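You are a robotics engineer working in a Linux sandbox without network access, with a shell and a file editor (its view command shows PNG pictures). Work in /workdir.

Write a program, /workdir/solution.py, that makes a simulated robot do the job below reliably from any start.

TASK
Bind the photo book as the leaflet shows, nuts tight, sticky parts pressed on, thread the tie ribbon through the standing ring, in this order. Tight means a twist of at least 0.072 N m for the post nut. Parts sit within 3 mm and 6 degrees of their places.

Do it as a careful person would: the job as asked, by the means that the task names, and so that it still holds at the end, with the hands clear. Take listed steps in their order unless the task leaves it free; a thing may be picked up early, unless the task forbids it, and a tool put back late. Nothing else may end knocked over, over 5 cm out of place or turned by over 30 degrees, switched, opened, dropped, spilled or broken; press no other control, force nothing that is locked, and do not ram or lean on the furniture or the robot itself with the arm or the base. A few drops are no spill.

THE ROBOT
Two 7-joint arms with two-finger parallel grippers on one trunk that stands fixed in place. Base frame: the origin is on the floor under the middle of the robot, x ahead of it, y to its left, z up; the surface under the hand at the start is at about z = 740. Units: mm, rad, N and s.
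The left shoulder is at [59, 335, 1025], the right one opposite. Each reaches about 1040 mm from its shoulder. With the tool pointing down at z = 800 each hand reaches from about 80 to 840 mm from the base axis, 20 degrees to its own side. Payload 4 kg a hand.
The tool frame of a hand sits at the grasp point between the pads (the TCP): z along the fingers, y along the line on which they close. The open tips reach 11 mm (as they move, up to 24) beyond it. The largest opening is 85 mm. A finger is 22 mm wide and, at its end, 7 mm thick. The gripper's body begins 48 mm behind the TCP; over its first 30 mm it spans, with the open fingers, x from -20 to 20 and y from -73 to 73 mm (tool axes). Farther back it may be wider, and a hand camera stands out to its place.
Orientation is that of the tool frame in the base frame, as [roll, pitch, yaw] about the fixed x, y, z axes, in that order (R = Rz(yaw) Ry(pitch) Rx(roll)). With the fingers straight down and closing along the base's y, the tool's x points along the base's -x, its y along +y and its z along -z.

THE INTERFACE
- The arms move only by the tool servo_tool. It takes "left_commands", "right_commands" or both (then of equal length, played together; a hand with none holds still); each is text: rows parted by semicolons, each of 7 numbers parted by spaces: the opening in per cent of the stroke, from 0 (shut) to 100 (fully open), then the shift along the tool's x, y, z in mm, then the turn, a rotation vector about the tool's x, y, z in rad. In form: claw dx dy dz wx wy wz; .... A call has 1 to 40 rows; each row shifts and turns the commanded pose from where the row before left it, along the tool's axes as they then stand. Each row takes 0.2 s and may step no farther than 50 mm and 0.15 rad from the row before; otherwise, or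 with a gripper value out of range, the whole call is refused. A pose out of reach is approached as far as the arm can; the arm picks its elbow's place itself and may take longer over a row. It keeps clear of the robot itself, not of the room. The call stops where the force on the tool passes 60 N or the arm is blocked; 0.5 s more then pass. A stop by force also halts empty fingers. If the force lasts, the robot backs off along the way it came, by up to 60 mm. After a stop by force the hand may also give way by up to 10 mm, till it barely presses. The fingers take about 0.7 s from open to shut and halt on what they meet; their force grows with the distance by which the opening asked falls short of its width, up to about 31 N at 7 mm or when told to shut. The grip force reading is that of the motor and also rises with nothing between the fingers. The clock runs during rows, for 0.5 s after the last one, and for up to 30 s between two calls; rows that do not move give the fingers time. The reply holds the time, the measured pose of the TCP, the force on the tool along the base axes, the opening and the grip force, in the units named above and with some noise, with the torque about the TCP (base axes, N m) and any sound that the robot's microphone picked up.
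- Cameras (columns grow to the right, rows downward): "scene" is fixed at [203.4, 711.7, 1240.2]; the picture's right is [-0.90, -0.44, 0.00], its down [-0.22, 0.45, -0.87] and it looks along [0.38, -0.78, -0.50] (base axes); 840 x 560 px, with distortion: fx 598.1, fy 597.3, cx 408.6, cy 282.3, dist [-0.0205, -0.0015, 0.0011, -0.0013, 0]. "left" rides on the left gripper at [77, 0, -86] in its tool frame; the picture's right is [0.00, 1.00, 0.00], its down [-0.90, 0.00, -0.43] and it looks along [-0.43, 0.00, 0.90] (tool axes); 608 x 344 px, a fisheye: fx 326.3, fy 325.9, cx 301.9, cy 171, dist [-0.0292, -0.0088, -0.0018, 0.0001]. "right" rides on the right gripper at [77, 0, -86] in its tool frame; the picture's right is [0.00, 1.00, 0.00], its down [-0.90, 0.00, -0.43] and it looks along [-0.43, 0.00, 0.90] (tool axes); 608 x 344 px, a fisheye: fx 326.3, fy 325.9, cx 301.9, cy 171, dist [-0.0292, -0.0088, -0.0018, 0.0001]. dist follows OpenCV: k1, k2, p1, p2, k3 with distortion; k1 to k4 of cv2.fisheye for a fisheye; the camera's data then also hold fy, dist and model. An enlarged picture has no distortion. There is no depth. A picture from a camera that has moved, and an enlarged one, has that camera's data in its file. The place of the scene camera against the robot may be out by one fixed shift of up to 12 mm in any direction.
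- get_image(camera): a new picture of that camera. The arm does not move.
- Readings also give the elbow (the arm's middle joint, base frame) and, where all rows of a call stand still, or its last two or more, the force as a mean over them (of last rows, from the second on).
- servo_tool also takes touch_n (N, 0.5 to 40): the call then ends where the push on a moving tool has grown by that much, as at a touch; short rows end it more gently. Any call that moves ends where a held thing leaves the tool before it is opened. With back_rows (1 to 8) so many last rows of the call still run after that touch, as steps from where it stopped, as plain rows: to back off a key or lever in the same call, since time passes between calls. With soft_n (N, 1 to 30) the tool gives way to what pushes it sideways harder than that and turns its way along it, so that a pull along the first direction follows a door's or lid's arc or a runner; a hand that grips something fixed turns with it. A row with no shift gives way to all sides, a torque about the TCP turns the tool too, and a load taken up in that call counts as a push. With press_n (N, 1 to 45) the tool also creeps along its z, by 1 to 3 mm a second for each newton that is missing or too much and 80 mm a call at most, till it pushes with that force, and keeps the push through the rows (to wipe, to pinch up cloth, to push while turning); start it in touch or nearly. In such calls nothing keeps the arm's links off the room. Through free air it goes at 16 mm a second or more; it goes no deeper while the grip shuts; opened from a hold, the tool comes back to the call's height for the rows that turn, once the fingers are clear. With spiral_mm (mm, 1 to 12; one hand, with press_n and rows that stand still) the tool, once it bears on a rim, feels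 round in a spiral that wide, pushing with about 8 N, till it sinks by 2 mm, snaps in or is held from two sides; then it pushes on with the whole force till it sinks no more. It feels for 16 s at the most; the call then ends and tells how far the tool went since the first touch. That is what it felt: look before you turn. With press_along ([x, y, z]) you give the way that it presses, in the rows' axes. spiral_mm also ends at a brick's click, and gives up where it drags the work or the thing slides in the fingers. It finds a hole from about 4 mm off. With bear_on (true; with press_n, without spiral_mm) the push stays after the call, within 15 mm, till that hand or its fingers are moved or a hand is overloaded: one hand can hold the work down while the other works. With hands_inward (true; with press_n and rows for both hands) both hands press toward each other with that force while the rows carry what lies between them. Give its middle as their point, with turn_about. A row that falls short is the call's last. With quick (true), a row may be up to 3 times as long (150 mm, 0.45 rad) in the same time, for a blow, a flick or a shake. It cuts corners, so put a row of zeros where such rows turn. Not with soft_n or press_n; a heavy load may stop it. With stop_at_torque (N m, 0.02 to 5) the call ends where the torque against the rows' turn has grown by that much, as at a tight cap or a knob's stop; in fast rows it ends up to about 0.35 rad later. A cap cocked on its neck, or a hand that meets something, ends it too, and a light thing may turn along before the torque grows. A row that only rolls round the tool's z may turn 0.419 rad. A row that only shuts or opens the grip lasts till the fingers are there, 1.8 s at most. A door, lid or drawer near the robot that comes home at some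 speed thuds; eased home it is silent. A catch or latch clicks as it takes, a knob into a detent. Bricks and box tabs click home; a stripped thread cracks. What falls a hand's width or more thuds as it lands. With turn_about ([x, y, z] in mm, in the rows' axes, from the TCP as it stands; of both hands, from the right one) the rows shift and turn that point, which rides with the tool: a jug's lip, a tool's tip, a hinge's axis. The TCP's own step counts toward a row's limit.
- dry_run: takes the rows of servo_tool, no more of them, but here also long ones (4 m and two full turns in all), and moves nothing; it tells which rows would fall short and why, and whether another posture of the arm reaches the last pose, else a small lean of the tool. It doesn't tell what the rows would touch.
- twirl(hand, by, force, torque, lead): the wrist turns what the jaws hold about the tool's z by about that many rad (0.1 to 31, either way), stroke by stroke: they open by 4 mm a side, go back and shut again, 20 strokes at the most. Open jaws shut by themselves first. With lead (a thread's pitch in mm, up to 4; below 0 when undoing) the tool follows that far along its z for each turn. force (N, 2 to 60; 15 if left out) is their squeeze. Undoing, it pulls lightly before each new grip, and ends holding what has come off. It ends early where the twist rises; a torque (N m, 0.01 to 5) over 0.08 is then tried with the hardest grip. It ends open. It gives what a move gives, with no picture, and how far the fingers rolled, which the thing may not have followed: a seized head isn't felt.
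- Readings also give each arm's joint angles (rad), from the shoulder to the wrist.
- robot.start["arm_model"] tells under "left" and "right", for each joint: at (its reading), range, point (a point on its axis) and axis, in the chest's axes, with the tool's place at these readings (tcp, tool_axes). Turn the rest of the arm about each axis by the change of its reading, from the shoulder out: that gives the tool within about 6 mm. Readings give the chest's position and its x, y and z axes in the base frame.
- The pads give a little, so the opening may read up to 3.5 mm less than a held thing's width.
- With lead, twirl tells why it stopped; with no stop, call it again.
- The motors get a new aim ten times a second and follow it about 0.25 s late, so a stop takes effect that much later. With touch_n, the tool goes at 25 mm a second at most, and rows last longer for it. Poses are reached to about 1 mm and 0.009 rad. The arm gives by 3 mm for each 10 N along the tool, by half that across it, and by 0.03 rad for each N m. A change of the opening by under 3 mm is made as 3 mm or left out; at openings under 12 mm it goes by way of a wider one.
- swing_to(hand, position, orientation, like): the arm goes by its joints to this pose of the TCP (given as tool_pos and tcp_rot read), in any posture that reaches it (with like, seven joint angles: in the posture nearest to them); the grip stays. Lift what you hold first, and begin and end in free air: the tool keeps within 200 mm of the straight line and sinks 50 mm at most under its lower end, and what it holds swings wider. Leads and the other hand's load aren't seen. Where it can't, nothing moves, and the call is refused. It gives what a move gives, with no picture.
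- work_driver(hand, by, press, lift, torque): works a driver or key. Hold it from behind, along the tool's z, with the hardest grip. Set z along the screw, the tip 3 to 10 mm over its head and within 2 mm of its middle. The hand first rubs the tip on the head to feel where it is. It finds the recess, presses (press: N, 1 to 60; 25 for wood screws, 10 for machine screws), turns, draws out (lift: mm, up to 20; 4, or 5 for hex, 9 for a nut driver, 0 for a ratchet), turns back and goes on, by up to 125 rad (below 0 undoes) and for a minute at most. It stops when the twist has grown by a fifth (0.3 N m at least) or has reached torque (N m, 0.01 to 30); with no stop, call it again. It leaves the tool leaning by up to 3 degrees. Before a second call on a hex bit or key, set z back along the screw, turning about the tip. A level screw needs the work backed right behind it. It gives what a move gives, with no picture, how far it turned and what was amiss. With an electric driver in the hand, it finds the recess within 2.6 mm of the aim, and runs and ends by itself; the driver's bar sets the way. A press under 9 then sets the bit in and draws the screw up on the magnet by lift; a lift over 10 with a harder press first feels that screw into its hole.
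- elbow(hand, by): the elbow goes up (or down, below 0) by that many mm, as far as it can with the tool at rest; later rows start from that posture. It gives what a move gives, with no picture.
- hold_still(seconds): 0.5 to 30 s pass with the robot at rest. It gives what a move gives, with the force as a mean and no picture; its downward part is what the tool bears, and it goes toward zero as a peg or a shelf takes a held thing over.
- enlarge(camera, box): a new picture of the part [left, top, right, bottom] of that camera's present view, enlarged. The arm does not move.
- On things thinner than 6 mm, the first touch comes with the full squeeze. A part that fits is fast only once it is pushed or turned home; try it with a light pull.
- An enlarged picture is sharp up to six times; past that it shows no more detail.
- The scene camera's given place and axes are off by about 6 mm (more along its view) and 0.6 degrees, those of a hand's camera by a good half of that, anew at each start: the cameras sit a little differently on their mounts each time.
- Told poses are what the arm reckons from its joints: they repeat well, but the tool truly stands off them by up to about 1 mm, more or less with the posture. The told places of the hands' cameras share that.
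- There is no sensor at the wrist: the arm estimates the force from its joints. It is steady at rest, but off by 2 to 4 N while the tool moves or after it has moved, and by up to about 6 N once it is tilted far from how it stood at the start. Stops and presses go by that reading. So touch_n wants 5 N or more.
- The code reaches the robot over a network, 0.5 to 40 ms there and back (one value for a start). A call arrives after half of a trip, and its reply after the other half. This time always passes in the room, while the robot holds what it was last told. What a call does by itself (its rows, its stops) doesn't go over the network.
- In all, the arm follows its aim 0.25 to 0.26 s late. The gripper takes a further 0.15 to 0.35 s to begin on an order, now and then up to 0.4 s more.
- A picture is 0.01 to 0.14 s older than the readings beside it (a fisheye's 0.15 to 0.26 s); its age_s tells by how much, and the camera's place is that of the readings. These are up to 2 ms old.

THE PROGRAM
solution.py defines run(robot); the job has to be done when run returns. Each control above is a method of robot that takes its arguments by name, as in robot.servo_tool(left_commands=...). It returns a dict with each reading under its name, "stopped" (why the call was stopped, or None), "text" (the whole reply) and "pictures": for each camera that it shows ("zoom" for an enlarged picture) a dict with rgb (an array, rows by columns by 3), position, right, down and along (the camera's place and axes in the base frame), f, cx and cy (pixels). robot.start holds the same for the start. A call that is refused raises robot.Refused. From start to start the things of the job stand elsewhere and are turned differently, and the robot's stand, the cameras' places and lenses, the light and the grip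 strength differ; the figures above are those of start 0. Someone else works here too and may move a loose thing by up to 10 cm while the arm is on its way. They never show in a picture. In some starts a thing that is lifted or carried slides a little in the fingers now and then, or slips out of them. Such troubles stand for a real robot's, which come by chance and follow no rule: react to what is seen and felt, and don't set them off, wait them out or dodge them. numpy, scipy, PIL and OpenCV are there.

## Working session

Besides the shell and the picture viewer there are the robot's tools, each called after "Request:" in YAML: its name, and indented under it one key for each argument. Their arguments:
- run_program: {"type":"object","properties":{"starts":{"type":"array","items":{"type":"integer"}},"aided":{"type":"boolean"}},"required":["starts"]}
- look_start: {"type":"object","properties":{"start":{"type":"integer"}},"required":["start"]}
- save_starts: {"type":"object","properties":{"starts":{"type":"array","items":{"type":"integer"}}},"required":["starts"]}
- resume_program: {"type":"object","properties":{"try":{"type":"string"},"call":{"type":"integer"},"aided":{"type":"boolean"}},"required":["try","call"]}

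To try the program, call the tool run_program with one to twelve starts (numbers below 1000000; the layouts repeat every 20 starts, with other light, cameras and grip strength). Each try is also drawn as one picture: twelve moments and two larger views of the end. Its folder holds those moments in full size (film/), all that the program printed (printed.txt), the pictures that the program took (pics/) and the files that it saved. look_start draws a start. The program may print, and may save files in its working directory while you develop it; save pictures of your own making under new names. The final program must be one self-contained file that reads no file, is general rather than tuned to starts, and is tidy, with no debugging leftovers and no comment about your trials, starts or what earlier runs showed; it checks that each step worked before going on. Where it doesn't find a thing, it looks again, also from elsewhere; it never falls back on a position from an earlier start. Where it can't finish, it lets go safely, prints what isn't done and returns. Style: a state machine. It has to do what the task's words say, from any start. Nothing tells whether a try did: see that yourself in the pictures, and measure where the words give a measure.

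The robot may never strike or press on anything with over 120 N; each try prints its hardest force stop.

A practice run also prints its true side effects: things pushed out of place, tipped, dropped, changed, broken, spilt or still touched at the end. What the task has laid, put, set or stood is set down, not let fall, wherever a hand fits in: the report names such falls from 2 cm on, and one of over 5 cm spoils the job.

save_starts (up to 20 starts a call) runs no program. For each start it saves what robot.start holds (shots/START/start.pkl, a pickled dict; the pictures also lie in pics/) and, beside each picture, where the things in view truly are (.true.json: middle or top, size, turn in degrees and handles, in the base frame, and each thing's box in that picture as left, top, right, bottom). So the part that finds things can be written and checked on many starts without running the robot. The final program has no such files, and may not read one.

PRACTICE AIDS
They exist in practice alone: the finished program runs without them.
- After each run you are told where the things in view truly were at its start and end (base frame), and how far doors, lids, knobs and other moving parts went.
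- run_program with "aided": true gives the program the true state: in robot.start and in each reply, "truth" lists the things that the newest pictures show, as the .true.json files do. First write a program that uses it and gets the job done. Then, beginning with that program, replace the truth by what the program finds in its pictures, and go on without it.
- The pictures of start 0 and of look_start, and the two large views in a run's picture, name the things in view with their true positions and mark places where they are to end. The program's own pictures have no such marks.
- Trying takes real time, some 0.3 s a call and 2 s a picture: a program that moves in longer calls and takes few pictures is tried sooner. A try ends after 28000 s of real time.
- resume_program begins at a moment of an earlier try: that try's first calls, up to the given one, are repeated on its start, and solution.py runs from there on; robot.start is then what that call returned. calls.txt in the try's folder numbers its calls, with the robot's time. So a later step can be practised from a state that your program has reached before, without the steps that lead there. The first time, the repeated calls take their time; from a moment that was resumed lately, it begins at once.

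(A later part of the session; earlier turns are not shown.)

```bash
cd /workdir && cat b.sh && wc -l src/*.py && cat dev/h.py && cat dev/x6.py && ls dev runs | head -120
```

```text
#!/bin/bash
# b.sh [STOP_STATE|-] [RUN SNAP [extra.py]] : dev build
cd /workdir; cat src/*.py dev/h.py > solution.py
[ -n "$1" ] && [ "$1" != - ] && echo "STOP_AT = '$1'" >> solution.py
[ -n "$2" ] && python - "$2" "$3" <<'P'
import sys,glob,pickle,base64
d=sorted(glob.glob(f"/workdir/runs/{sys.argv[1]}*"))[0]; s=pickle.load(open(d+"/snaps.pkl",'rb'))[int(sys.argv[2])]
open('/workdir/solution.py','a').write("RESUME = %r\n"%base64.b64encode(pickle.dumps(s))); print("resume",d.split('/')[-1],s[0],"call",s[1])
P
[ -n "$4" ] && cat "$4" >> solution.py
python -m py_compile solution.py
   127 src/a_geometry.py
   340 src/b_robot.py
   319 src/c_measure.py
   284 src/d_parts.py
   309 src/e_hand.py
   295 src/e_ribbon.py
   578 src/f_job.py
  2252 total


# ================= dev harness
import sys, pickle, time, base64, traceback
np.set_printoptions(precision=2, suppress=True, linewidth=200)
LOG, SNAPS, CALLS = [], [], [0]
STOP_AT, RESUME, T0, GUARD = None, None, time.time(), 45
def who(n=2):
    f, names = sys._getframe(n), []
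    while f and len(names) < 6:
        if f.f_code.co_name in ("step", "_step", "run"): break
        if not f.f_code.co_name.startswith(("<", "_")): names.append(f.f_code.co_name)
        f = f.f_back
    return [x for x in names if x not in ("watch", "look_down", "look_round", "look")]
def show(p): return "None" if p is None else "%s rpy %s" % (place(p).round(1), np.degrees(Rotation.from_matrix(p[:3, :3]).as_euler("xyz")).round(1))
def state(a, what=""):
    r = a.link.readings
    print("   ", what, a.side, "t", r["time_s"], time.strftime("%H:%M:%S"), place(a.pose), "F", a.reading("force"), "w", a.width, "g", a.reading("gripper_force"))
_look = Arm.look
def look(self, point, radius, tag=""):
    v = _look(self, point, radius)
    LOG.append(dict(jpg=cv2.imencode(".jpg", v.rgb.astype(np.uint8)[..., ::-1], [cv2.IMWRITE_JPEG_QUALITY, 97, cv2.IMWRITE_JPEG_SAMPLING_FACTOR, cv2.IMWRITE_JPEG_SAMPLING_FACTOR_444])[1], f=v.told_focus, cx=v.centre[0], cy=v.centre[1], position=v.told[:3, 3], right=v.told[:3, 0], down=v.told[:3, 1], along=v.told[:3, 2],
                    cam=self.side, tag=tag or (who() + [""])[0], mount=self.mount, zoom=self.zoom, width=self.width, point=np.array(point), radius=radius, grey=self.grey, tool=self.pose, marks=[], fits=[], state=CURRENT[0]))
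    v.log, v.index = LOG[-1], len(LOG) - 1
    return v
Arm.look = look
CURRENT = [""]
_fit = fit_edges
def fit_edges(views, edges, pose, *a, **k):
    p, s = _fit(views, edges, pose, *a, **k)
    for v in views:
        v.log["marks"].append(v.project(apply(p, (edges(apply(inverse(p), v.eye)) if callable(edges) else edges)[:, :3]))); v.log["fits"].append((pose, p, s))
    print("    fit", [v.index for v in views], "/".join(who()[:2]), "%.2f" % s, show(p), "| moved", show(inverse(pose) @ p))
    return p, s
_body = fit_body
def fit_body(views, tint, body, guesses, *a):
    t = time.time(); p, s = _body(views, tint, body, guesses, *a)
    for v in views: v.log["marks"].append(v.project(apply(p, body))); v.log["fits"].append((guesses[0], p, s))
    print("    body", [v.index for v in views], "/".join(who()[:2]), "%.2f" % s, show(p), "tilt %.0f" % np.degrees(tilt(p)), "%.1fs" % (time.time() - t))
    return p, s
_hind = hindrances
def hindrances(sighting, grips, missed):
    t = time.time(); s = _hind(sighting, grips, missed)
    if len(sighting.views) > 1: print("    hind", [v.index for v in sighting.views], "best", s.argmin(), np.sort(s)[:6].round(1), "%.1fs" % (time.time() - t))
    return s
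_offset = offset
def offset(goal, pose):
    print("    off", show(inverse(goal) @ pose)); return _offset(goal, pose)
_call = Link.call
def call(self, control, **k):
    CALLS[0] += 1
    if time.time() > T0 + 60 * GUARD: raise TimeoutError("guard")
    r = _call(self, control, **k)
    side = "left" if "left_commands" in k or k.get("hand") == "left" else "right"
    if r.get("stopped"):
        print("    STOP", "/".join(who()[:4]), "touch" if "changed by as much" in r["stopped"] else r["stopped"][:150], r.get(side + "_tool_pos"), r.get(side + "_force"))
    if control == "twirl": print("    twirl", r["fingers rolled"], r.get(side + "_tool_pos"), r.get(side + "_force"), r.get(side + "_torque"), r.get(side + "_gripper_width"))
    for l in r.get("text", "").split("\n"):
        if "out of reach" in l: print("    SHORT", "/".join(who()[:4]), l[:250])
        if "sound" in l or "heard" in l or "microphone" in l: print("    SOUND", "/".join(who()[:4]), l[:200])
    return r
Link.call = call
def traced(cls, name):
    f = getattr(cls, name)
    def _g(self, *a, **k):
        try: return f(self, *a, **k)
        finally: state(self, name)
    setattr(cls, name, _g)
for _n in ("jaws", "push"): traced(Hand, _n)
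_onr = on_ribbon
def on_ribbon(views, frame, points):
    p = _onr(views, frame, points)
    for v in views: v.log["marks"].append(v.project(apply(frame, p[::max(1, len(p) // 150)]))); v.log["frame"] = frame
    print("    ribbon", [v.index for v in views], "/".join(who()[:2]), len(p), *((p.min(0), p.max(0)) if len(p) else ()))
    return p
_grips = ribbon_grips
def ribbon_grips(view, jig, n):
    t = time.time(); e, st = _grips(view, jig, n); print("    ends", view.index, [(place(inverse(jig) @ x)[:2].round(), round(np.degrees(heading(inverse(jig) @ x)) + 90), q) for x, q in e], len(st), "%.1fs" % (time.time() - t))
    view.log["marks"].append(view.project(np.array([apply(x, (d, 0, 0)) for x, _ in e for d in range(-22, 1, 2)] + [place(x) for x in st[::5]]).reshape(-1, 3))); view.log["jig"] = jig; return e, st
_pup = Threading.pinch_up
def pinch_up(self, target):
    print("    pinch", place(inverse(self.jig) @ target @ shift(-11, 0, 24))[:2].round(), "lean %.0f" % (180 - np.degrees(tilt(target)))); return _pup(self, target)
Threading.pinch_up = pinch_up
_draw = Threading.draw
def draw(self, hand, *a):
    hand.look(place(self.hoop), 30, "taken"); return _draw(self, hand, *a)
Threading.draw = draw
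_over = Threading.hand_over
def hand_over(self, lean, end):
    print("    over lean %.0f" % np.degrees(lean), end, "corner", self.corner()); return _over(self, lean, end)
Threading.hand_over = hand_over
_thr = Threading.push_through
def push_through(self, root, tip, height):
    c = self.corner(); print("    through root", root - c, "tip", tip - c, "droop %.0f" % -np.degrees(math.asin(unit(tip - root)[2]))); return _thr(self, root, tip, height)
Threading.push_through = push_through
_pw = peeling_way
def peeling_way(s):
    w = _pw(s)
    if w is not None: print("    PEEL", s.part.name, w)
    return w
def freeze(job):
    names = {v: k for k, v in globals().items() if isinstance(v, Part)}; names.update({p: i for i, p in enumerate(PAGES)})
    d = {k: v for k, v in vars(job).items() if k not in ("left", "right", "hands", "active", "left_at")}
    d["left_at"] = {names[k]: v for k, v in job.left_at.items()}; d["active"] = job.active and job.active.side
    d["H"] = [{k: (names[v] if k == "part" and v is not None else v) for k, v in vars(h).items() if k not in ("link", "chain", "overview")} for h in job.hands]
    return pickle.dumps(d)
def thaw(job, blob):
    d = pickle.loads(blob); part = lambda k: PAGES[k] if isinstance(k, int) else globals()[k]
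    for h, hd in zip(job.hands, d.pop("H")):
        vars(h).update(hd); h.part = None if h.part is None else part(h.part)
    vars(job).update(d); job.left_at = {part(k): v for k, v in d["left_at"].items()}; job.active = d["active"] and getattr(job, d["active"])
def experiment(job, st): return st
def run(robot):
    sys.stdout = open("out.txt", "w"); model = robot.start.get("arm_model")
    global RESUME
    RESUME = RESUME if robot.start['time_s'] > 0 else None
    try:
        if RESUME:
            name, CALLS[0], blob, model = pickle.loads(base64.b64decode(RESUME)); robot.start["arm_model"] = model
        job, st = Job(robot), State.FIND_JIG
        if RESUME: thaw(job, blob); st = experiment(job, State[name])
        while st not in (State.DONE, State.GIVEN_UP):
            CURRENT[0] = st.name; SNAPS.append((st.name, CALLS[0], freeze(job), model))
            print("==", len(SNAPS) - 1, st.name, "call", CALLS[0], "t", job.left.link.readings["time_s"], "pic", len(LOG), "laid", job.laid, "fail", job.failures, time.strftime("%H:%M:%S")); sys.stdout.flush()
            if st.name == STOP_AT: break
            st = job.step(st)
        print("END", st.name); job.finish()
    except Exception:
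        traceback.print_exc(file=sys.stdout)
    finally:
        pickle.dump(LOG, open("log.pkl", "wb")); pickle.dump(SNAPS, open("snaps.pkl", "wb")); sys.stdout.flush()
# short job: ring on the back cover, then the ribbon
def _park_ring(self):
    self.ring = self.upend(RING, RING_SPOT, True); return State.BACK_COVER
def _press_cover(self):
    self.front = raised(self.book(self.right), -1.5); return State.RING
Job.park_ring, Job.press_cover = _park_ring, _press_cover
dev:
cal0.py
cam.py
data.py
e1.py
e2.py
e3.py
e4.py
e5.py
h.py
lib.py
mounts.py
pv.py
pw.py
sum.sh
view.py
vl.py
vm.py
x0.py
x1.py
x2.py
x3.py
x4.py
x5.py
x6.py
x7.py
x8.py
x9.py
xlib.py

runs:
002_start3
003_start3
004_start0
004_start1
005_start0
005_start1
005_start2
005_start3
005_start4
005_start5
005_start6
005_start7
005_start8
005_start9
006_start10
006_start11
006_start12
006_start13
006_start14
006_start15
006_start16
006_start17
006_start18
006_start19
007_start1
008_start1
009_start1
010_start1
011_start5
012_start5
013_start5
014_start5
015_start5
016_start5
017_start5
018_start5
019_start5
020_start5
021_start5
022_start5
023_start5
024_start5
025_start5
026_start5
027_start5
028_start5
029_start5
030_start5
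031_start5
032_start5
033_start5
034_start0
035_start5
036_start5
037_start5
038_start5
039_start5
040_start5
041_start5
042_start1
042_start3
042_start4
042_start7
043_start1
043_start18
043_start2
043_start4
043_start5
043_start7
044_start1
045_start1
046_start1
046_start12
046_start14
046_start2
046_start3
046_start8
047_start1
047_start12
047_start13
047_start14
047_start19
047_start6
048_start1
048_start12
048_start13
048_start14
048_start19
049_start0
```

```bash
cd /workdir && cat src/f_job.py
```

```text
# ---------------------------------------------------------------- the job

SHEETS = [sheet for leaf in PAGES for sheet in (leaf, SPACER)] + [FRONT_COVER]
FLOORS = np.cumsum([BACK_COVER.thickness] + [sheet.thickness for sheet in SHEETS])
STACK_TOP = FLOORS[-1]
THREAD_PITCH = 0.8
NUT_TORQUE = 0.1
ATTEMPTS = 6
BOTH_WAYS = (0, math.pi)

GREEN_TAG_SEAT = shift(45.5, 0, -1.35)
HEART_SEAT = shift(-11, 0, 3)
WHITE_TAG_SEAT = shift(45, 0, 3)
RING_SEAT = shift(34, 0, 4.5)

COVER_SPOT = shift(-35, -110, JIG_FLOOR)
RING_SPOT = shift(42, -103, JIG_FLOOR)
NUT_SPOTS = [shift(80, -128, JIG_FLOOR), shift(80, -82, JIG_FLOOR)]


class State(enum.Enum):
    FIND_JIG = "finding the jig"
    CALIBRATE = "measuring the cameras"
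    PARK_COVER = "laying out the back cover"
    PARK_RING = "laying out the standing ring"
    PARK_NUT = "laying out the nuts"
    GREEN_TAG = "laying the green tag in the jig"
    BACK_COVER = "laying the back cover in the jig"
    PRESS_COVER = "pressing the back cover on the green tag"
    SHEET = "stacking the pages, the spacers and the front cover"
    SQUARE = "squaring the stack"
    SET_NUT = "setting the nuts on the posts"
    TIGHTEN_NUT = "tightening the nuts"
    TRIM_TAG = "keeping the green tag in its place"
    HEART = "sticking on the heart"
    WHITE_TAG = "sticking on the white tag"
    RING = "sticking on the standing ring"
    RIBBON = "threading the ribbon"
    DONE = "done"
    GIVEN_UP = "given up"


def offset(goal, pose):
    """How far a pose is off its goal: sideways, in height, in heading and in tilt (degrees)."""
    miss = inverse(goal) @ pose
    return np.array([gap(place(miss), (0, 0)), abs(miss[2, 3]), *np.degrees([abs(heading(miss)), tilt(miss)])])


class Job:
    """The steps of the leaflet. Each state's method checks its work and returns the next state."""

    def __init__(self, robot):
        link = Link(robot)
        self.left, self.right = self.hands = Hand(link, "left"), Hand(link, "right")
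        self.active = None
        self.jig = self.cover = self.front = self.ring = self.home = None
        self.nuts = [None] * len(POSTS)
        self.books, self.left_at, self.emptied, self.faults = {}, {}, [], []
        self.laid = self.tight = self.failures = 0
        self.nut_height = POST_TOP

    # ------------------------------------------------------------ finding and taking

    def rest(self, hand):
        y = hand.sign * 335 if self.jig is None else self.jig[1, 3] + hand.sign * 380
        hand.travel(level(390, y, 940, hand.sign * QUARTER) @ FINGERS_DOWN)

    def use(self, hand):
        """Hands the table over to one arm."""
        if self.active is not hand:
            self.rest(self.left if hand is self.right else self.right)
            self.active = hand
        return hand

    def nearer_hand(self, point):
        return min(self.hands, key=lambda hand: gap(hand.chain.shoulder, point))

    def board(self, hand):
        """The middle of the board on a hand's side of the jig."""
        return apply(self.jig, (-244 * hand.sign, -83, 756.5 - JIG_HEIGHT))

    def is_loose(self, part, pose):
        """Whether a thing at a pose is not the other kit's, not the ribbon and not one that is known."""
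        x, y, _ = local = apply(inverse(self.jig), place(pose))
        if part.tint is BRASS:
            known = [place(thing) for thing in (*self.nuts, self.ring) if thing is not None] + list(apply(self.jig, POSTS))
            return not (y > 70 and (x > 250 or abs(x) < 60)) and all(gap(spot, place(pose)) > 13 for spot in known)
        return not (y > 70 and x > 250) and (part is not SPACER or gap(local, POSTS.mean(0)) > 6)

    def spots(self, part, view):
        """Where a wide view shows a part, on the boards and the table or on the book."""
        top = JIG_HEIGHT + FLOORS[min(self.laid, len(SHEETS))]

        def over_book(pose):
            return (abs(apply(inverse(self.jig), view.on_plane(view.project(place(pose)), top))[:2]) < (80, 45)).all()

        found = [pose for pose in part.spot(part, view, RACK - 2) if not over_book(pose)]
        if self.failures and view.shows(place(self.jig)):
            found += [pose for pose in part.spot(part, view, top) if over_book(pose)]
        return sorted((pose for pose in found if self.is_loose(part, pose)), key=lambda pose: gap(place(pose), place(self.jig)))

    def guesses(self, hand, part):
        """Where a part may be: where it was left or seen before, and then what ever wider looking about shows."""
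        if part in self.left_at:
            yield self.left_at.pop(part)
        if hand.overview is not None and part.body is None and not self.failures:
            yield from [pose for pose in self.spots(part, hand.overview)
                        if all(gap(place(pose), spot) > 15 for spot in self.emptied)][:1]
        for out, ahead, yaw in ((25, 0, 90), (-150, 20, 90), (0, 25, 0), (100, -50, 135), (100, 60, 45),
                                (-230, 0, 45), (-100, -130, 90), (-100, 130, 135)):
            try:
                view = hand.watch(self.board(hand) + (ahead, hand.sign * out, 0), 210, 370, hand.sign * math.radians(yaw))
            except OutOfSight:
                continue
            hand.overview = view if out == 25 else hand.overview
            yield from self.spots(part, view)[:3]

    def find(self, hand, part):
        self.use(hand)
        refuted = []
        for guess in self.guesses(hand, part):
            if sum(gap(place(guess), spot) < 10 for spot in refuted) > 1:
                continue
            try:
                sighting = hand.inspect(part, guess, self.failures > 0)
            except OutOfSight:
                sighting = None
            if sighting is not None:
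                return sighting
            refuted.append(place(guess))
        raise Trouble(f"the {part.name} is not to be seen")

    def pick_up(self, hand, part, goal, yaws, known=None):
        """Takes a flat part by its first hold. If that is barred, the part is first put back by another."""
        make_grip = hand.shallow_grip if part is HEART else hand.level_grip
        for _ in range(3):
            sighting = self.find(hand, part) if known is None else Sighting(part, known, [])
            if len(sighting.views) == 1:
                self.home = sighting.pose
                self.emptied.append(place(self.home))
            home = self.jig @ COVER_SPOT if self.home is None else self.home
            usual = make_grip(sighting, part.holds[0], goal, yaws)
            others = [make_grip(sighting, hold, home, BOTH_WAYS) for hold in part.holds[1:] if len(sighting.views) > 1]
            grips = [usual] * (usual is not None) + [grip._replace(drawback=0.8) for grip in others if grip is not None]
            if not grips:
                raise Trouble(f"the {part.name} lies out of reach")
            grip = grips[hindrances(sighting, grips, hand.missed).argmin()]
            self.left_at[part] = sighting.pose
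            hand.take(sighting, grip)
            if grip is usual:
                return
            hand.set_down(hand.aim_for(home))
            self.left_at[part] = home
        raise Trouble(f"the {part.name} cannot be taken as it has to be")

    def stands_at(self, pose, spot):
        return pose is not None and tilt(pose) < 0.2 and np.linalg.norm(place(pose) - place(self.jig @ spot)) < 9

    def upend(self, part, spot, needed_now):
        """Takes a nut or the ring as it lies, stands it on the jig's base, and returns its pose.

        One that stands wedged in on the bare board stays there until it is needed.
        """
        hand = self.right
        sighting = self.find(hand, part)
        if self.stands_at(sighting.pose, spot):
            return levelled(sighting.pose)
        grips = [hand.within_reach(sighting, grip, 0.2) for grip in upending_grips(part, sighting.pose)]
        scores = hindrances(sighting, grips, hand.missed)
        if not needed_now and sighting.pose[2, 3] < BOARD + 2 and tilt(sighting.pose) < 0.2 and scores.min() > 1:
            return sighting.pose
        scores += [0.05 * (sighting.pose @ grip.pose)[:3, 0] @ self.jig[:3, 0] for grip in grips]
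        grip = next((grips[k] for k in scores.argsort() if hand.suits(sighting.pose @ grips[k].pose)), None)
        if grip is None:
            raise Trouble(f"the {part.name} lies out of reach")
        self.left_at[part] = sighting.pose
        hand.take(sighting, grip)
        hand.stand_up(self.jig @ spot)
        self.left_at[part] = self.jig @ spot
        sighting = hand.inspect(part, self.jig @ spot)
        if sighting is None or not self.stands_at(sighting.pose, spot):
            raise Trouble(f"the {part.name} does not stand")
        return levelled(sighting.pose)

    # ------------------------------------------------------------ laying and checking

    def measure_jig(self, hand):
        view = hand.look_down(place(self.jig @ JIG_BASE), 150, 300)
        pose = clearest([view], JIG_EDGES, variations(self.jig, x=span(12, 1.5), y=span(12, 1.5), yaw=span(0.06, 0.015)), 1.5)
        pose, _ = fit_edges([view], JIG_EDGES, pose, LYING, (3, 2))
        pose, share = fit_edges([view], JIG_EDGES, pose, leeway(2, 2, 1, 0, 0, 1), (1.5, 1.5))
        if share < 0.6:
            raise Trouble("the jig does not show clearly")
        self.jig = level(*place(pose)[:2], JIG_HEIGHT, heading(pose))

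    def measure_laid(self, hand, part, goal):
        """The pose of a flat part that should lie at a goal, or None if it does not show there."""
        view = hand.look_down(apply(goal, (0, 0, part.thickness)), part.radius + 5)
        guess = clearest([view], part.edges, variations(goal, x=span(4, 1), y=span(4, 1), yaw=span(0.1, 0.025)), 0.7)
        pose, share = fit_edges([view], part.edges, guess, leeway(3, 3, 2, 2, 2, 3), (2, 1, 1, 1))
        return pose if share > 0.5 and (part not in (BACK_COVER, *SHEETS) or shows_sheet(part, view, pose)) else None

    def in_place(self, hand, part, goal, limits):
        """The pose of a flat part if it lies at a goal within limits, or else None."""
        pose = self.measure_laid(self.use(hand), part, goal)
        if pose is not None and (offset(goal, pose) > limits).any():
            self.left_at[part] = pose
            return None
        return pose

    def lay(self, hand, part, goal, limits, put):
        """Has a flat part put at a goal, unless a try before has left it there, and returns its pose."""
        pose = self.in_place(hand, part, goal, limits) if self.failures else None
        if pose is None:
            put(self.use(hand), part, goal)
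            pose = self.in_place(hand, part, goal, limits)
        if pose is None:
            raise Trouble(f"the {part.name} does not lie in its place")
        return pose

    def book(self, hand):
        """The back cover's pose as one hand measures it."""
        if hand.side not in self.books:
            cover = self.measure_laid(self.use(hand), BACK_COVER, self.jig)
            if cover is None:
                raise Trouble("the back cover does not show in the jig")
            self.books[hand.side] = levelled(cover)
        return self.books[hand.side]

    def onto_posts(self, hand, seat, posts, floor, depth):
        """Lowers the held part over posts; tells how far it went down on them."""
        for _ in range(3):
            beside = self.book(hand) @ shift(28, 0, POST_TOP + 6) @ seat
            hand.carry(hand.eased(hand.aim_for(beside), place(beside), reach=UTMOST_REACH - 5))
            view = hand.look(apply(self.book(hand), posts.mean(0) + (14, 0, POST_TOP + 3)), 48)
            hand.regauge(view)
            book = measure_posts(view, self.book(hand), posts, floor + 1)
            if book is None:
                raise Trouble("the posts do not show")
            over = raised(book, POST_TOP) @ seat
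            target = hand.eased(hand.aim_for(over), place(over), reach=UTMOST_REACH)
            hand.approach(target, (6, 4.5, 3, 1.5))
            hand.lower(raised(target, -depth), 5)
            hand.check_hold()
            sunk = target[2, 3] - hand.pose[2, 3] + JIG_HEIGHT - book[2, 3]
            if sunk > 1.4:
                self.books[hand.side] = book
                return sunk
            hand.move(raised(target, 6), pace=5)
        raise Trouble(f"the {hand.part.name} does not go onto the posts")

    def put_aside(self, hand, part, goal):
        self.pick_up(hand, part, goal, BOTH_WAYS)
        hand.set_down(hand.aim_for(goal))

    def put_in_recess(self, hand, part, goal):
        self.pick_up(hand, part, goal, BOTH_WAYS)
        hand.carry(hand.aim_for(raised(goal, 16)))
        hand.regauge()
        target = hand.aim_for(goal)
        hand.approach(target, (14, 10, 7, 4))
        hand.lower(raised(target, 0.2))
        hand.go(*(hand.aim_for(goal @ shift(0, way, 0)) for way in (0.8, 0.8, -0.8, -0.8, 0)), pace=1)
        hand.release(6)

    def put_between_guides(self, hand, part, goal):
        self.pick_up(hand, part, goal, BOTH_WAYS[::-1], None if self.failures else self.cover)
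        hand.carry(hand.aim_for(raised(goal, 20)))
        hand.regauge()
        target = hand.aim_for(goal)
        hand.approach(target, (18, 16, 14, 12))
        if not hand.lower(raised(target, 2.5), 8) and hand.pose[2, 3] > target[2, 3] + 4:
            raise Trouble("the back cover does not go between the guides")
        hand.release(12)

    def put_on_posts(self, hand, part, goal):
        floor, seat = FLOORS[self.laid], shift(POSTS[0, 0] - part.holes, 0, 0)
        self.pick_up(hand, part, raised(goal, POST_TOP + 6 - floor), BOTH_WAYS[::-1] if part.holes else BOTH_WAYS)
        self.onto_posts(hand, seat, POSTS, floor, 5)
        lowest = 12 + 12 * math.sin(math.pi - tilt(hand.pose))
        hand.go(hand.aim_for(raised(self.book(hand), max(floor + 3, lowest)) @ seat), pace=3, touch_n=8)
        hand.release(8)

    def put_on_cover(self, hand, part, goal):
        self.pick_up(hand, part, goal, BOTH_WAYS)
        hand.carry(hand.eased(hand.aim_for(raised(goal, 16)), place(goal)))
        if part is not HEART:
            hand.regauge()
        hand.lay_loosely(goal)
        hand.release(6)

    def slide_in(self, hand, pose, goal):
        """Takes the green tag by its head and slides it under the book."""
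        grip = hand.level_grip(Sighting(GREEN_TAG, pose, []), GREEN_TAG.holds[0], goal, BOTH_WAYS)
        if grip is None:
            raise Trouble("the green tag is out of reach")
        hand.opening = grip.width + 8
        hand.travel(raised(pose @ grip.pose, HOVER + 15))
        hand.approach(pose @ grip.pose, (HOVER + 5, HOVER))
        hand.close_on(GREEN_TAG, pose, grip)
        hand.part = None
        hand.go(hand.aim_for(goal), pace=1, touch_n=8)
        hand.release(6)

    def stick_on(self, part, seat, glue):
        """Lays a flat sticky part on the front cover and presses on it above its glue."""
        hand, goal = self.right, self.front_cover() @ seat
        pose = self.lay(hand, part, goal, (2.2, 2, 4.5, 5), self.put_on_cover)
        hand.press(apply(pose, (*glue, part.thickness)), heading(goal))
        if self.in_place(hand, part, goal, (3, 2, 6, 5)) is None:
            self.faults.append(f"the {part.name} has shifted under the press")

    def front_cover(self):
        """The front cover's pose as the right hand measures it."""
        if self.front is None:
            hand = self.use(self.right)
            pose = self.in_place(hand, FRONT_COVER, raised(self.book(hand), FLOORS[-2]), (5, 2.5, 5, 3))
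            if pose is None:
                raise Trouble("the front cover does not show on the book")
            self.front = raised(levelled(pose), max(0, JIG_HEIGHT + FLOORS[-2] - pose[2, 3]))
        return self.front

    def nut_on_post(self, hand, post):
        """Whether a nut shows on a post; its height there is noted."""
        guess = raised(post, STACK_TOP + 2)
        pose = upright_nut(hand.look_round(NUT.middle(guess), NUT.radius + 10), guess)
        if pose is not None:
            self.nut_height, self.nuts[self.tight] = pose[2, 3] - post[2, 3], pose
        return pose is not None

    # ------------------------------------------------------------ the states

    def find_jig(self):
        hand = self.use(self.left)
        for x, y, yaw in ((540, 10, 90), (480, -20, 45), (620, -20, 0), (540, 90, 0), (540, -90, 60)):
            view = hand.watch(np.array([x, y, JIG_HEIGHT + JIG_FLOOR]), 260, 450, math.radians(yaw))
            hand.grey = table_grey([view])
            self.jig = spot_jig(view)
            if self.jig is not None:
                self.right.wall = self.jig[1, 3] - 600
                return State.CALIBRATE
        raise Trouble("the jig is not to be seen")

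    def calibrate(self):
        for hand in self.hands:
            self.use(hand)
            middle = self.board(hand)
            views = [hand.watch(middle, 170, distance, hand.sign * math.radians(yaw + 15 * self.failures), math.radians(slope))
                     for yaw, slope, distance in ((0, 65, 330), (45, 80, 260), (90, 65, 260), (90, 90, 330), (135, 70, 260), (180, 80, 260))]
            hand.grey = table_grey(views)
            calibrate(hand, views, middle)
        self.measure_jig(self.right)
        return State.PARK_COVER

    def park_cover(self):
        self.cover = self.lay(self.right, BACK_COVER, self.jig @ COVER_SPOT, (6, 3, 8, 5), self.put_aside)
        return State.PARK_RING

    def park_ring(self):
        self.ring = self.upend(RING, RING_SPOT, False)
        return State.PARK_NUT

    def park_nut(self):
        slot = sum(nut is not None for nut in self.nuts)
        self.nuts[slot] = self.upend(NUT, NUT_SPOTS[slot], False)
        return State.PARK_NUT if slot + 1 < len(POSTS) else State.GREEN_TAG

    def green_tag(self):
        self.measure_jig(self.use(self.right))
        self.right.overview = None
        self.lay(self.right, GREEN_TAG, self.jig @ GREEN_TAG_SEAT, (2.3, 2, 3.5, 3), self.put_in_recess)
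        return State.BACK_COVER

    def back_cover(self):
        self.measure_jig(self.use(self.right))
        self.left_at.setdefault(BACK_COVER, self.cover)
        self.lay(self.right, BACK_COVER, self.jig, (2, 3.5, 2, 4), self.put_between_guides)
        return State.PRESS_COVER

    def press_cover(self):
        hand = self.use(self.right)
        hand.press(apply(self.jig, (30, 0, BACK_COVER.thickness)), heading(self.jig), 25)
        self.book(self.right)
        self.book(self.left)
        return State.SHEET

    def sheet(self):
        part = SHEETS[self.laid]
        hand = self.right if part is SPACER else self.left
        goal = self.book(hand) @ shift(POSTS[0, 0] - part.holes, 0, FLOORS[self.laid])
        self.lay(hand, part, goal, (2.5, 2.5, 4.5, 4), self.put_on_posts)
        self.laid += 1
        return State.SHEET if self.laid < len(SHEETS) else State.SQUARE

    def square(self):
        hand = self.use(self.nearer_hand(place(self.jig)))
        book = self.book(hand)
        grips = (book @ pinch((24, 0, 11), yaw, 58, lean) for lean in LEANS for yaw in BOTH_WAYS[::-hand.sign])
        target = next((grip for grip in grips if hand.suits(grip)), None)
        if target is None:
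            raise Trouble("the stack is out of reach")
        hand.opening = 74
        hand.travel(raised(target, HOVER))
        hand.approach(target, (HOVER - 2, HOVER - 4, HOVER - 6))
        if not hand.go(target, pace=3, touch_n=9):
            raise Trouble("the fingers do not pass the stack")
        hand.jaws(54)
        hand.release(14)
        if self.in_place(hand, FRONT_COVER, raised(book, FLOORS[-2]), (2, 2.5, 2.5, 3)) is None:
            raise Trouble("the stack is not square")
        return State.SET_NUT

    def set_nut(self):
        slot = self.tight
        hand = self.nearer_hand(apply(self.jig, POSTS[slot]))
        if self.failures and self.nut_on_post(self.use(hand), self.book(hand) @ shift(*POSTS[slot])):
            return State.TIGHTEN_NUT
        pose, self.nuts[slot] = self.nuts[slot], None
        if not self.stands_at(pose, NUT_SPOTS[slot]):
            if pose is not None:
                self.left_at[NUT] = pose
            pose = self.upend(NUT, NUT_SPOTS[slot], True)
        self.left_at[NUT] = level(*place(pose)[:2], JIG_HEIGHT + JIG_FLOOR, heading(self.jig))
        hold = NUT.holds[0]
        grip = Grip(pinch(hold.point, math.pi if hand is self.left else 0, hold.width), hold.width, 10)
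        self.use(hand).take(Sighting(NUT, self.left_at[NUT], []), grip)
        self.nut_height = POST_TOP - self.onto_posts(hand, shift(*POSTS[slot]), POSTS[slot:], STACK_TOP, 6)
        return State.TIGHTEN_NUT

    def tighten_nut(self):
        hand, width = self.active, NUT.holds[0].width
        post = levelled(self.book(hand) @ shift(*POSTS[self.tight]))
        hand.part = None
        for _ in range(9):
            if hand.width > width + 2:
                hand.opening = width + 8
                far = np.linalg.norm(place(hand.pose) - place(post)) > 75
                yaw = hand.sign * QUARTER if far else heading(hand.pose @ inverse(FINGERS_DOWN))
                tips = apply(post, (0, 0, max(self.nut_height, STACK_TOP) + 2.5))
                target = hand.eased(pinch(tips, yaw, width), tips, reach=UTMOST_REACH)
                if far:
                    hand.travel(raised(target, HOVER))
                hand.go(target, pace=2, touch_n=9)
            reply = hand.link.call("twirl", hand=hand.side, by=7.5, lead=THREAD_PITCH, torque=NUT_TORQUE)
            hand.forget_aim()
            self.nut_height -= THREAD_PITCH * reply["fingers rolled"] / (2 * math.pi)
            tight = "torque asked for" in (reply["stopped"] or "")
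            if tight:
                break
        hand.opening = width + 8
        hand.withdraw()
        if not self.nut_on_post(hand, post):
            if self.failures:
                return State.SET_NUT
            raise Trouble("the nut does not show on its post")
        if not tight or self.nut_height > STACK_TOP + 1.5:
            raise Trouble("the nut is not tight")
        self.tight += 1
        return State.SET_NUT if self.tight < len(POSTS) else State.TRIM_TAG

    def trim_tag(self):
        """Turning the nuts rocks the book, and the green tag may creep out from under it."""
        hand = self.use(self.right)
        for tries_left in (2, 1, 0):
            self.measure_jig(hand)
            goal = self.jig @ GREEN_TAG_SEAT
            pose = measure_tag_head(hand.look_down(apply(goal, (25, 0, 0)), 40), goal)
            if pose is not None and (offset(goal, pose) < (1.9, 2, 3.5, 5)).all():
                return State.HEART
            if pose is not None and tries_left and self.failures < 2:
                self.slide_in(hand, pose, goal)
        self.faults.append("the green tag does not show in its place")
        return State.HEART

    def heart(self):
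        self.stick_on(HEART, HEART_SEAT, (0, 2))
        return State.WHITE_TAG

    def white_tag(self):
        self.stick_on(WHITE_TAG, WHITE_TAG_SEAT, (-13, 0))
        return State.RING

    def ring_on(self):
        hand, goal = self.use(self.right), self.front_cover() @ RING_SEAT
        pose, self.ring = self.ring, None
        if not self.stands_at(pose, RING_SPOT):
            if pose is not None:
                self.left_at[RING] = pose
            pose = self.upend(RING, RING_SPOT, True)
        self.left_at[RING] = level(*place(pose), heading(goal) + wrap(heading(pose) - heading(goal), math.pi))
        sighting = Sighting(RING, self.left_at[RING], [])
        grip = hand.shallow_grip(sighting, RING.holds[0], goal, BOTH_WAYS)
        if grip is None:
            raise Trouble("the standing ring lies out of reach")
        hand.take(sighting, grip)
        hand.carry(hand.eased(hand.aim_for(raised(goal, 16)), place(goal)))
        hand.lay_loosely(goal)
        self.left_at[RING], hand.part = goal, None
        hand.jaws(12)
        hand.push(22)
        hand.withdraw()
        sighting = hand.inspect(RING, goal)
        if sighting is None:
            raise Trouble("the standing ring does not show in its place")
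        pose = level(*place(sighting.pose)[:2], goal[2, 3], heading(goal) + wrap(heading(sighting.pose) - heading(goal), math.pi))
        if (offset(goal, pose) > (2.6, 2, 5.5, 5)).any():
            raise Trouble("the standing ring has stuck beside its place")
        self.ring = pose
        return State.RIBBON

    def ribbon(self):
        hoop = self.ring @ level(0, 0, HOOP_HEIGHT, -QUARTER)
        giver = self.use(self.nearer_hand(place(hoop)))
        taker = self.left if giver is self.right else self.right
        threading = Threading(giver, taker, self.jig, hoop)
        outlet, drawn = threading.check() if self.failures else (None, False)
        if outlet is None:
            try:
                threading.hand_over(*threading.insert(threading.fetch(self.failures)))
            except Trouble:
                threading.break_off()
                raise
            finally:
                self.rest(taker)
        elif not drawn:
            threading.draw_on(outlet)
        if not drawn and not threading.check()[1]:
            raise Trouble("the ribbon does not run well through the standing ring")
        return State.DONE

    # ------------------------------------------------------------ the machine

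    def step(self, state):
        """Works one state, and after a trouble tries it again a few times."""
        methods = {State.FIND_JIG: self.find_jig, State.CALIBRATE: self.calibrate, State.PARK_COVER: self.park_cover,
                   State.PARK_RING: self.park_ring, State.PARK_NUT: self.park_nut, State.GREEN_TAG: self.green_tag,
                   State.BACK_COVER: self.back_cover, State.PRESS_COVER: self.press_cover, State.SHEET: self.sheet,
                   State.SQUARE: self.square, State.SET_NUT: self.set_nut, State.TIGHTEN_NUT: self.tighten_nut,
                   State.TRIM_TAG: self.trim_tag, State.HEART: self.heart, State.WHITE_TAG: self.white_tag,
                   State.RING: self.ring_on, State.RIBBON: self.ribbon}
        try:
            following = methods[state]()
        except Trouble as trouble:
            print(f"While {state.value}: {trouble}.")
            self.failures += 1
            self.recover()
            return state if self.failures < ATTEMPTS else State.GIVEN_UP
        self.failures, self.home = 0, None
        self.left_at.clear()
        return following

    def recover(self):
        try:
            self.active.let_go()
        except Trouble as trouble:
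            print(f"While letting go: {trouble}.")

    def finish(self):
        for hand in self.hands:
            try:
                hand.opening = FULL_OPENING
                self.rest(hand)
            except Trouble as trouble:
                print(f"While clearing the hands: {trouble}.")


def run(robot):
    job, state = Job(robot), State.FIND_JIG
    while state not in (State.DONE, State.GIVEN_UP):
        last, state = state, job.step(state)
    job.finish()
    if state is State.GIVEN_UP:
        steps = list(State)
        job.faults += [step.value for step in steps[steps.index(last):steps.index(State.DONE)]]
    if job.faults:
        print("Not done as asked:", "; ".join(job.faults))
    else:
        print("The photo book is bound and the ribbon is threaded.")
```

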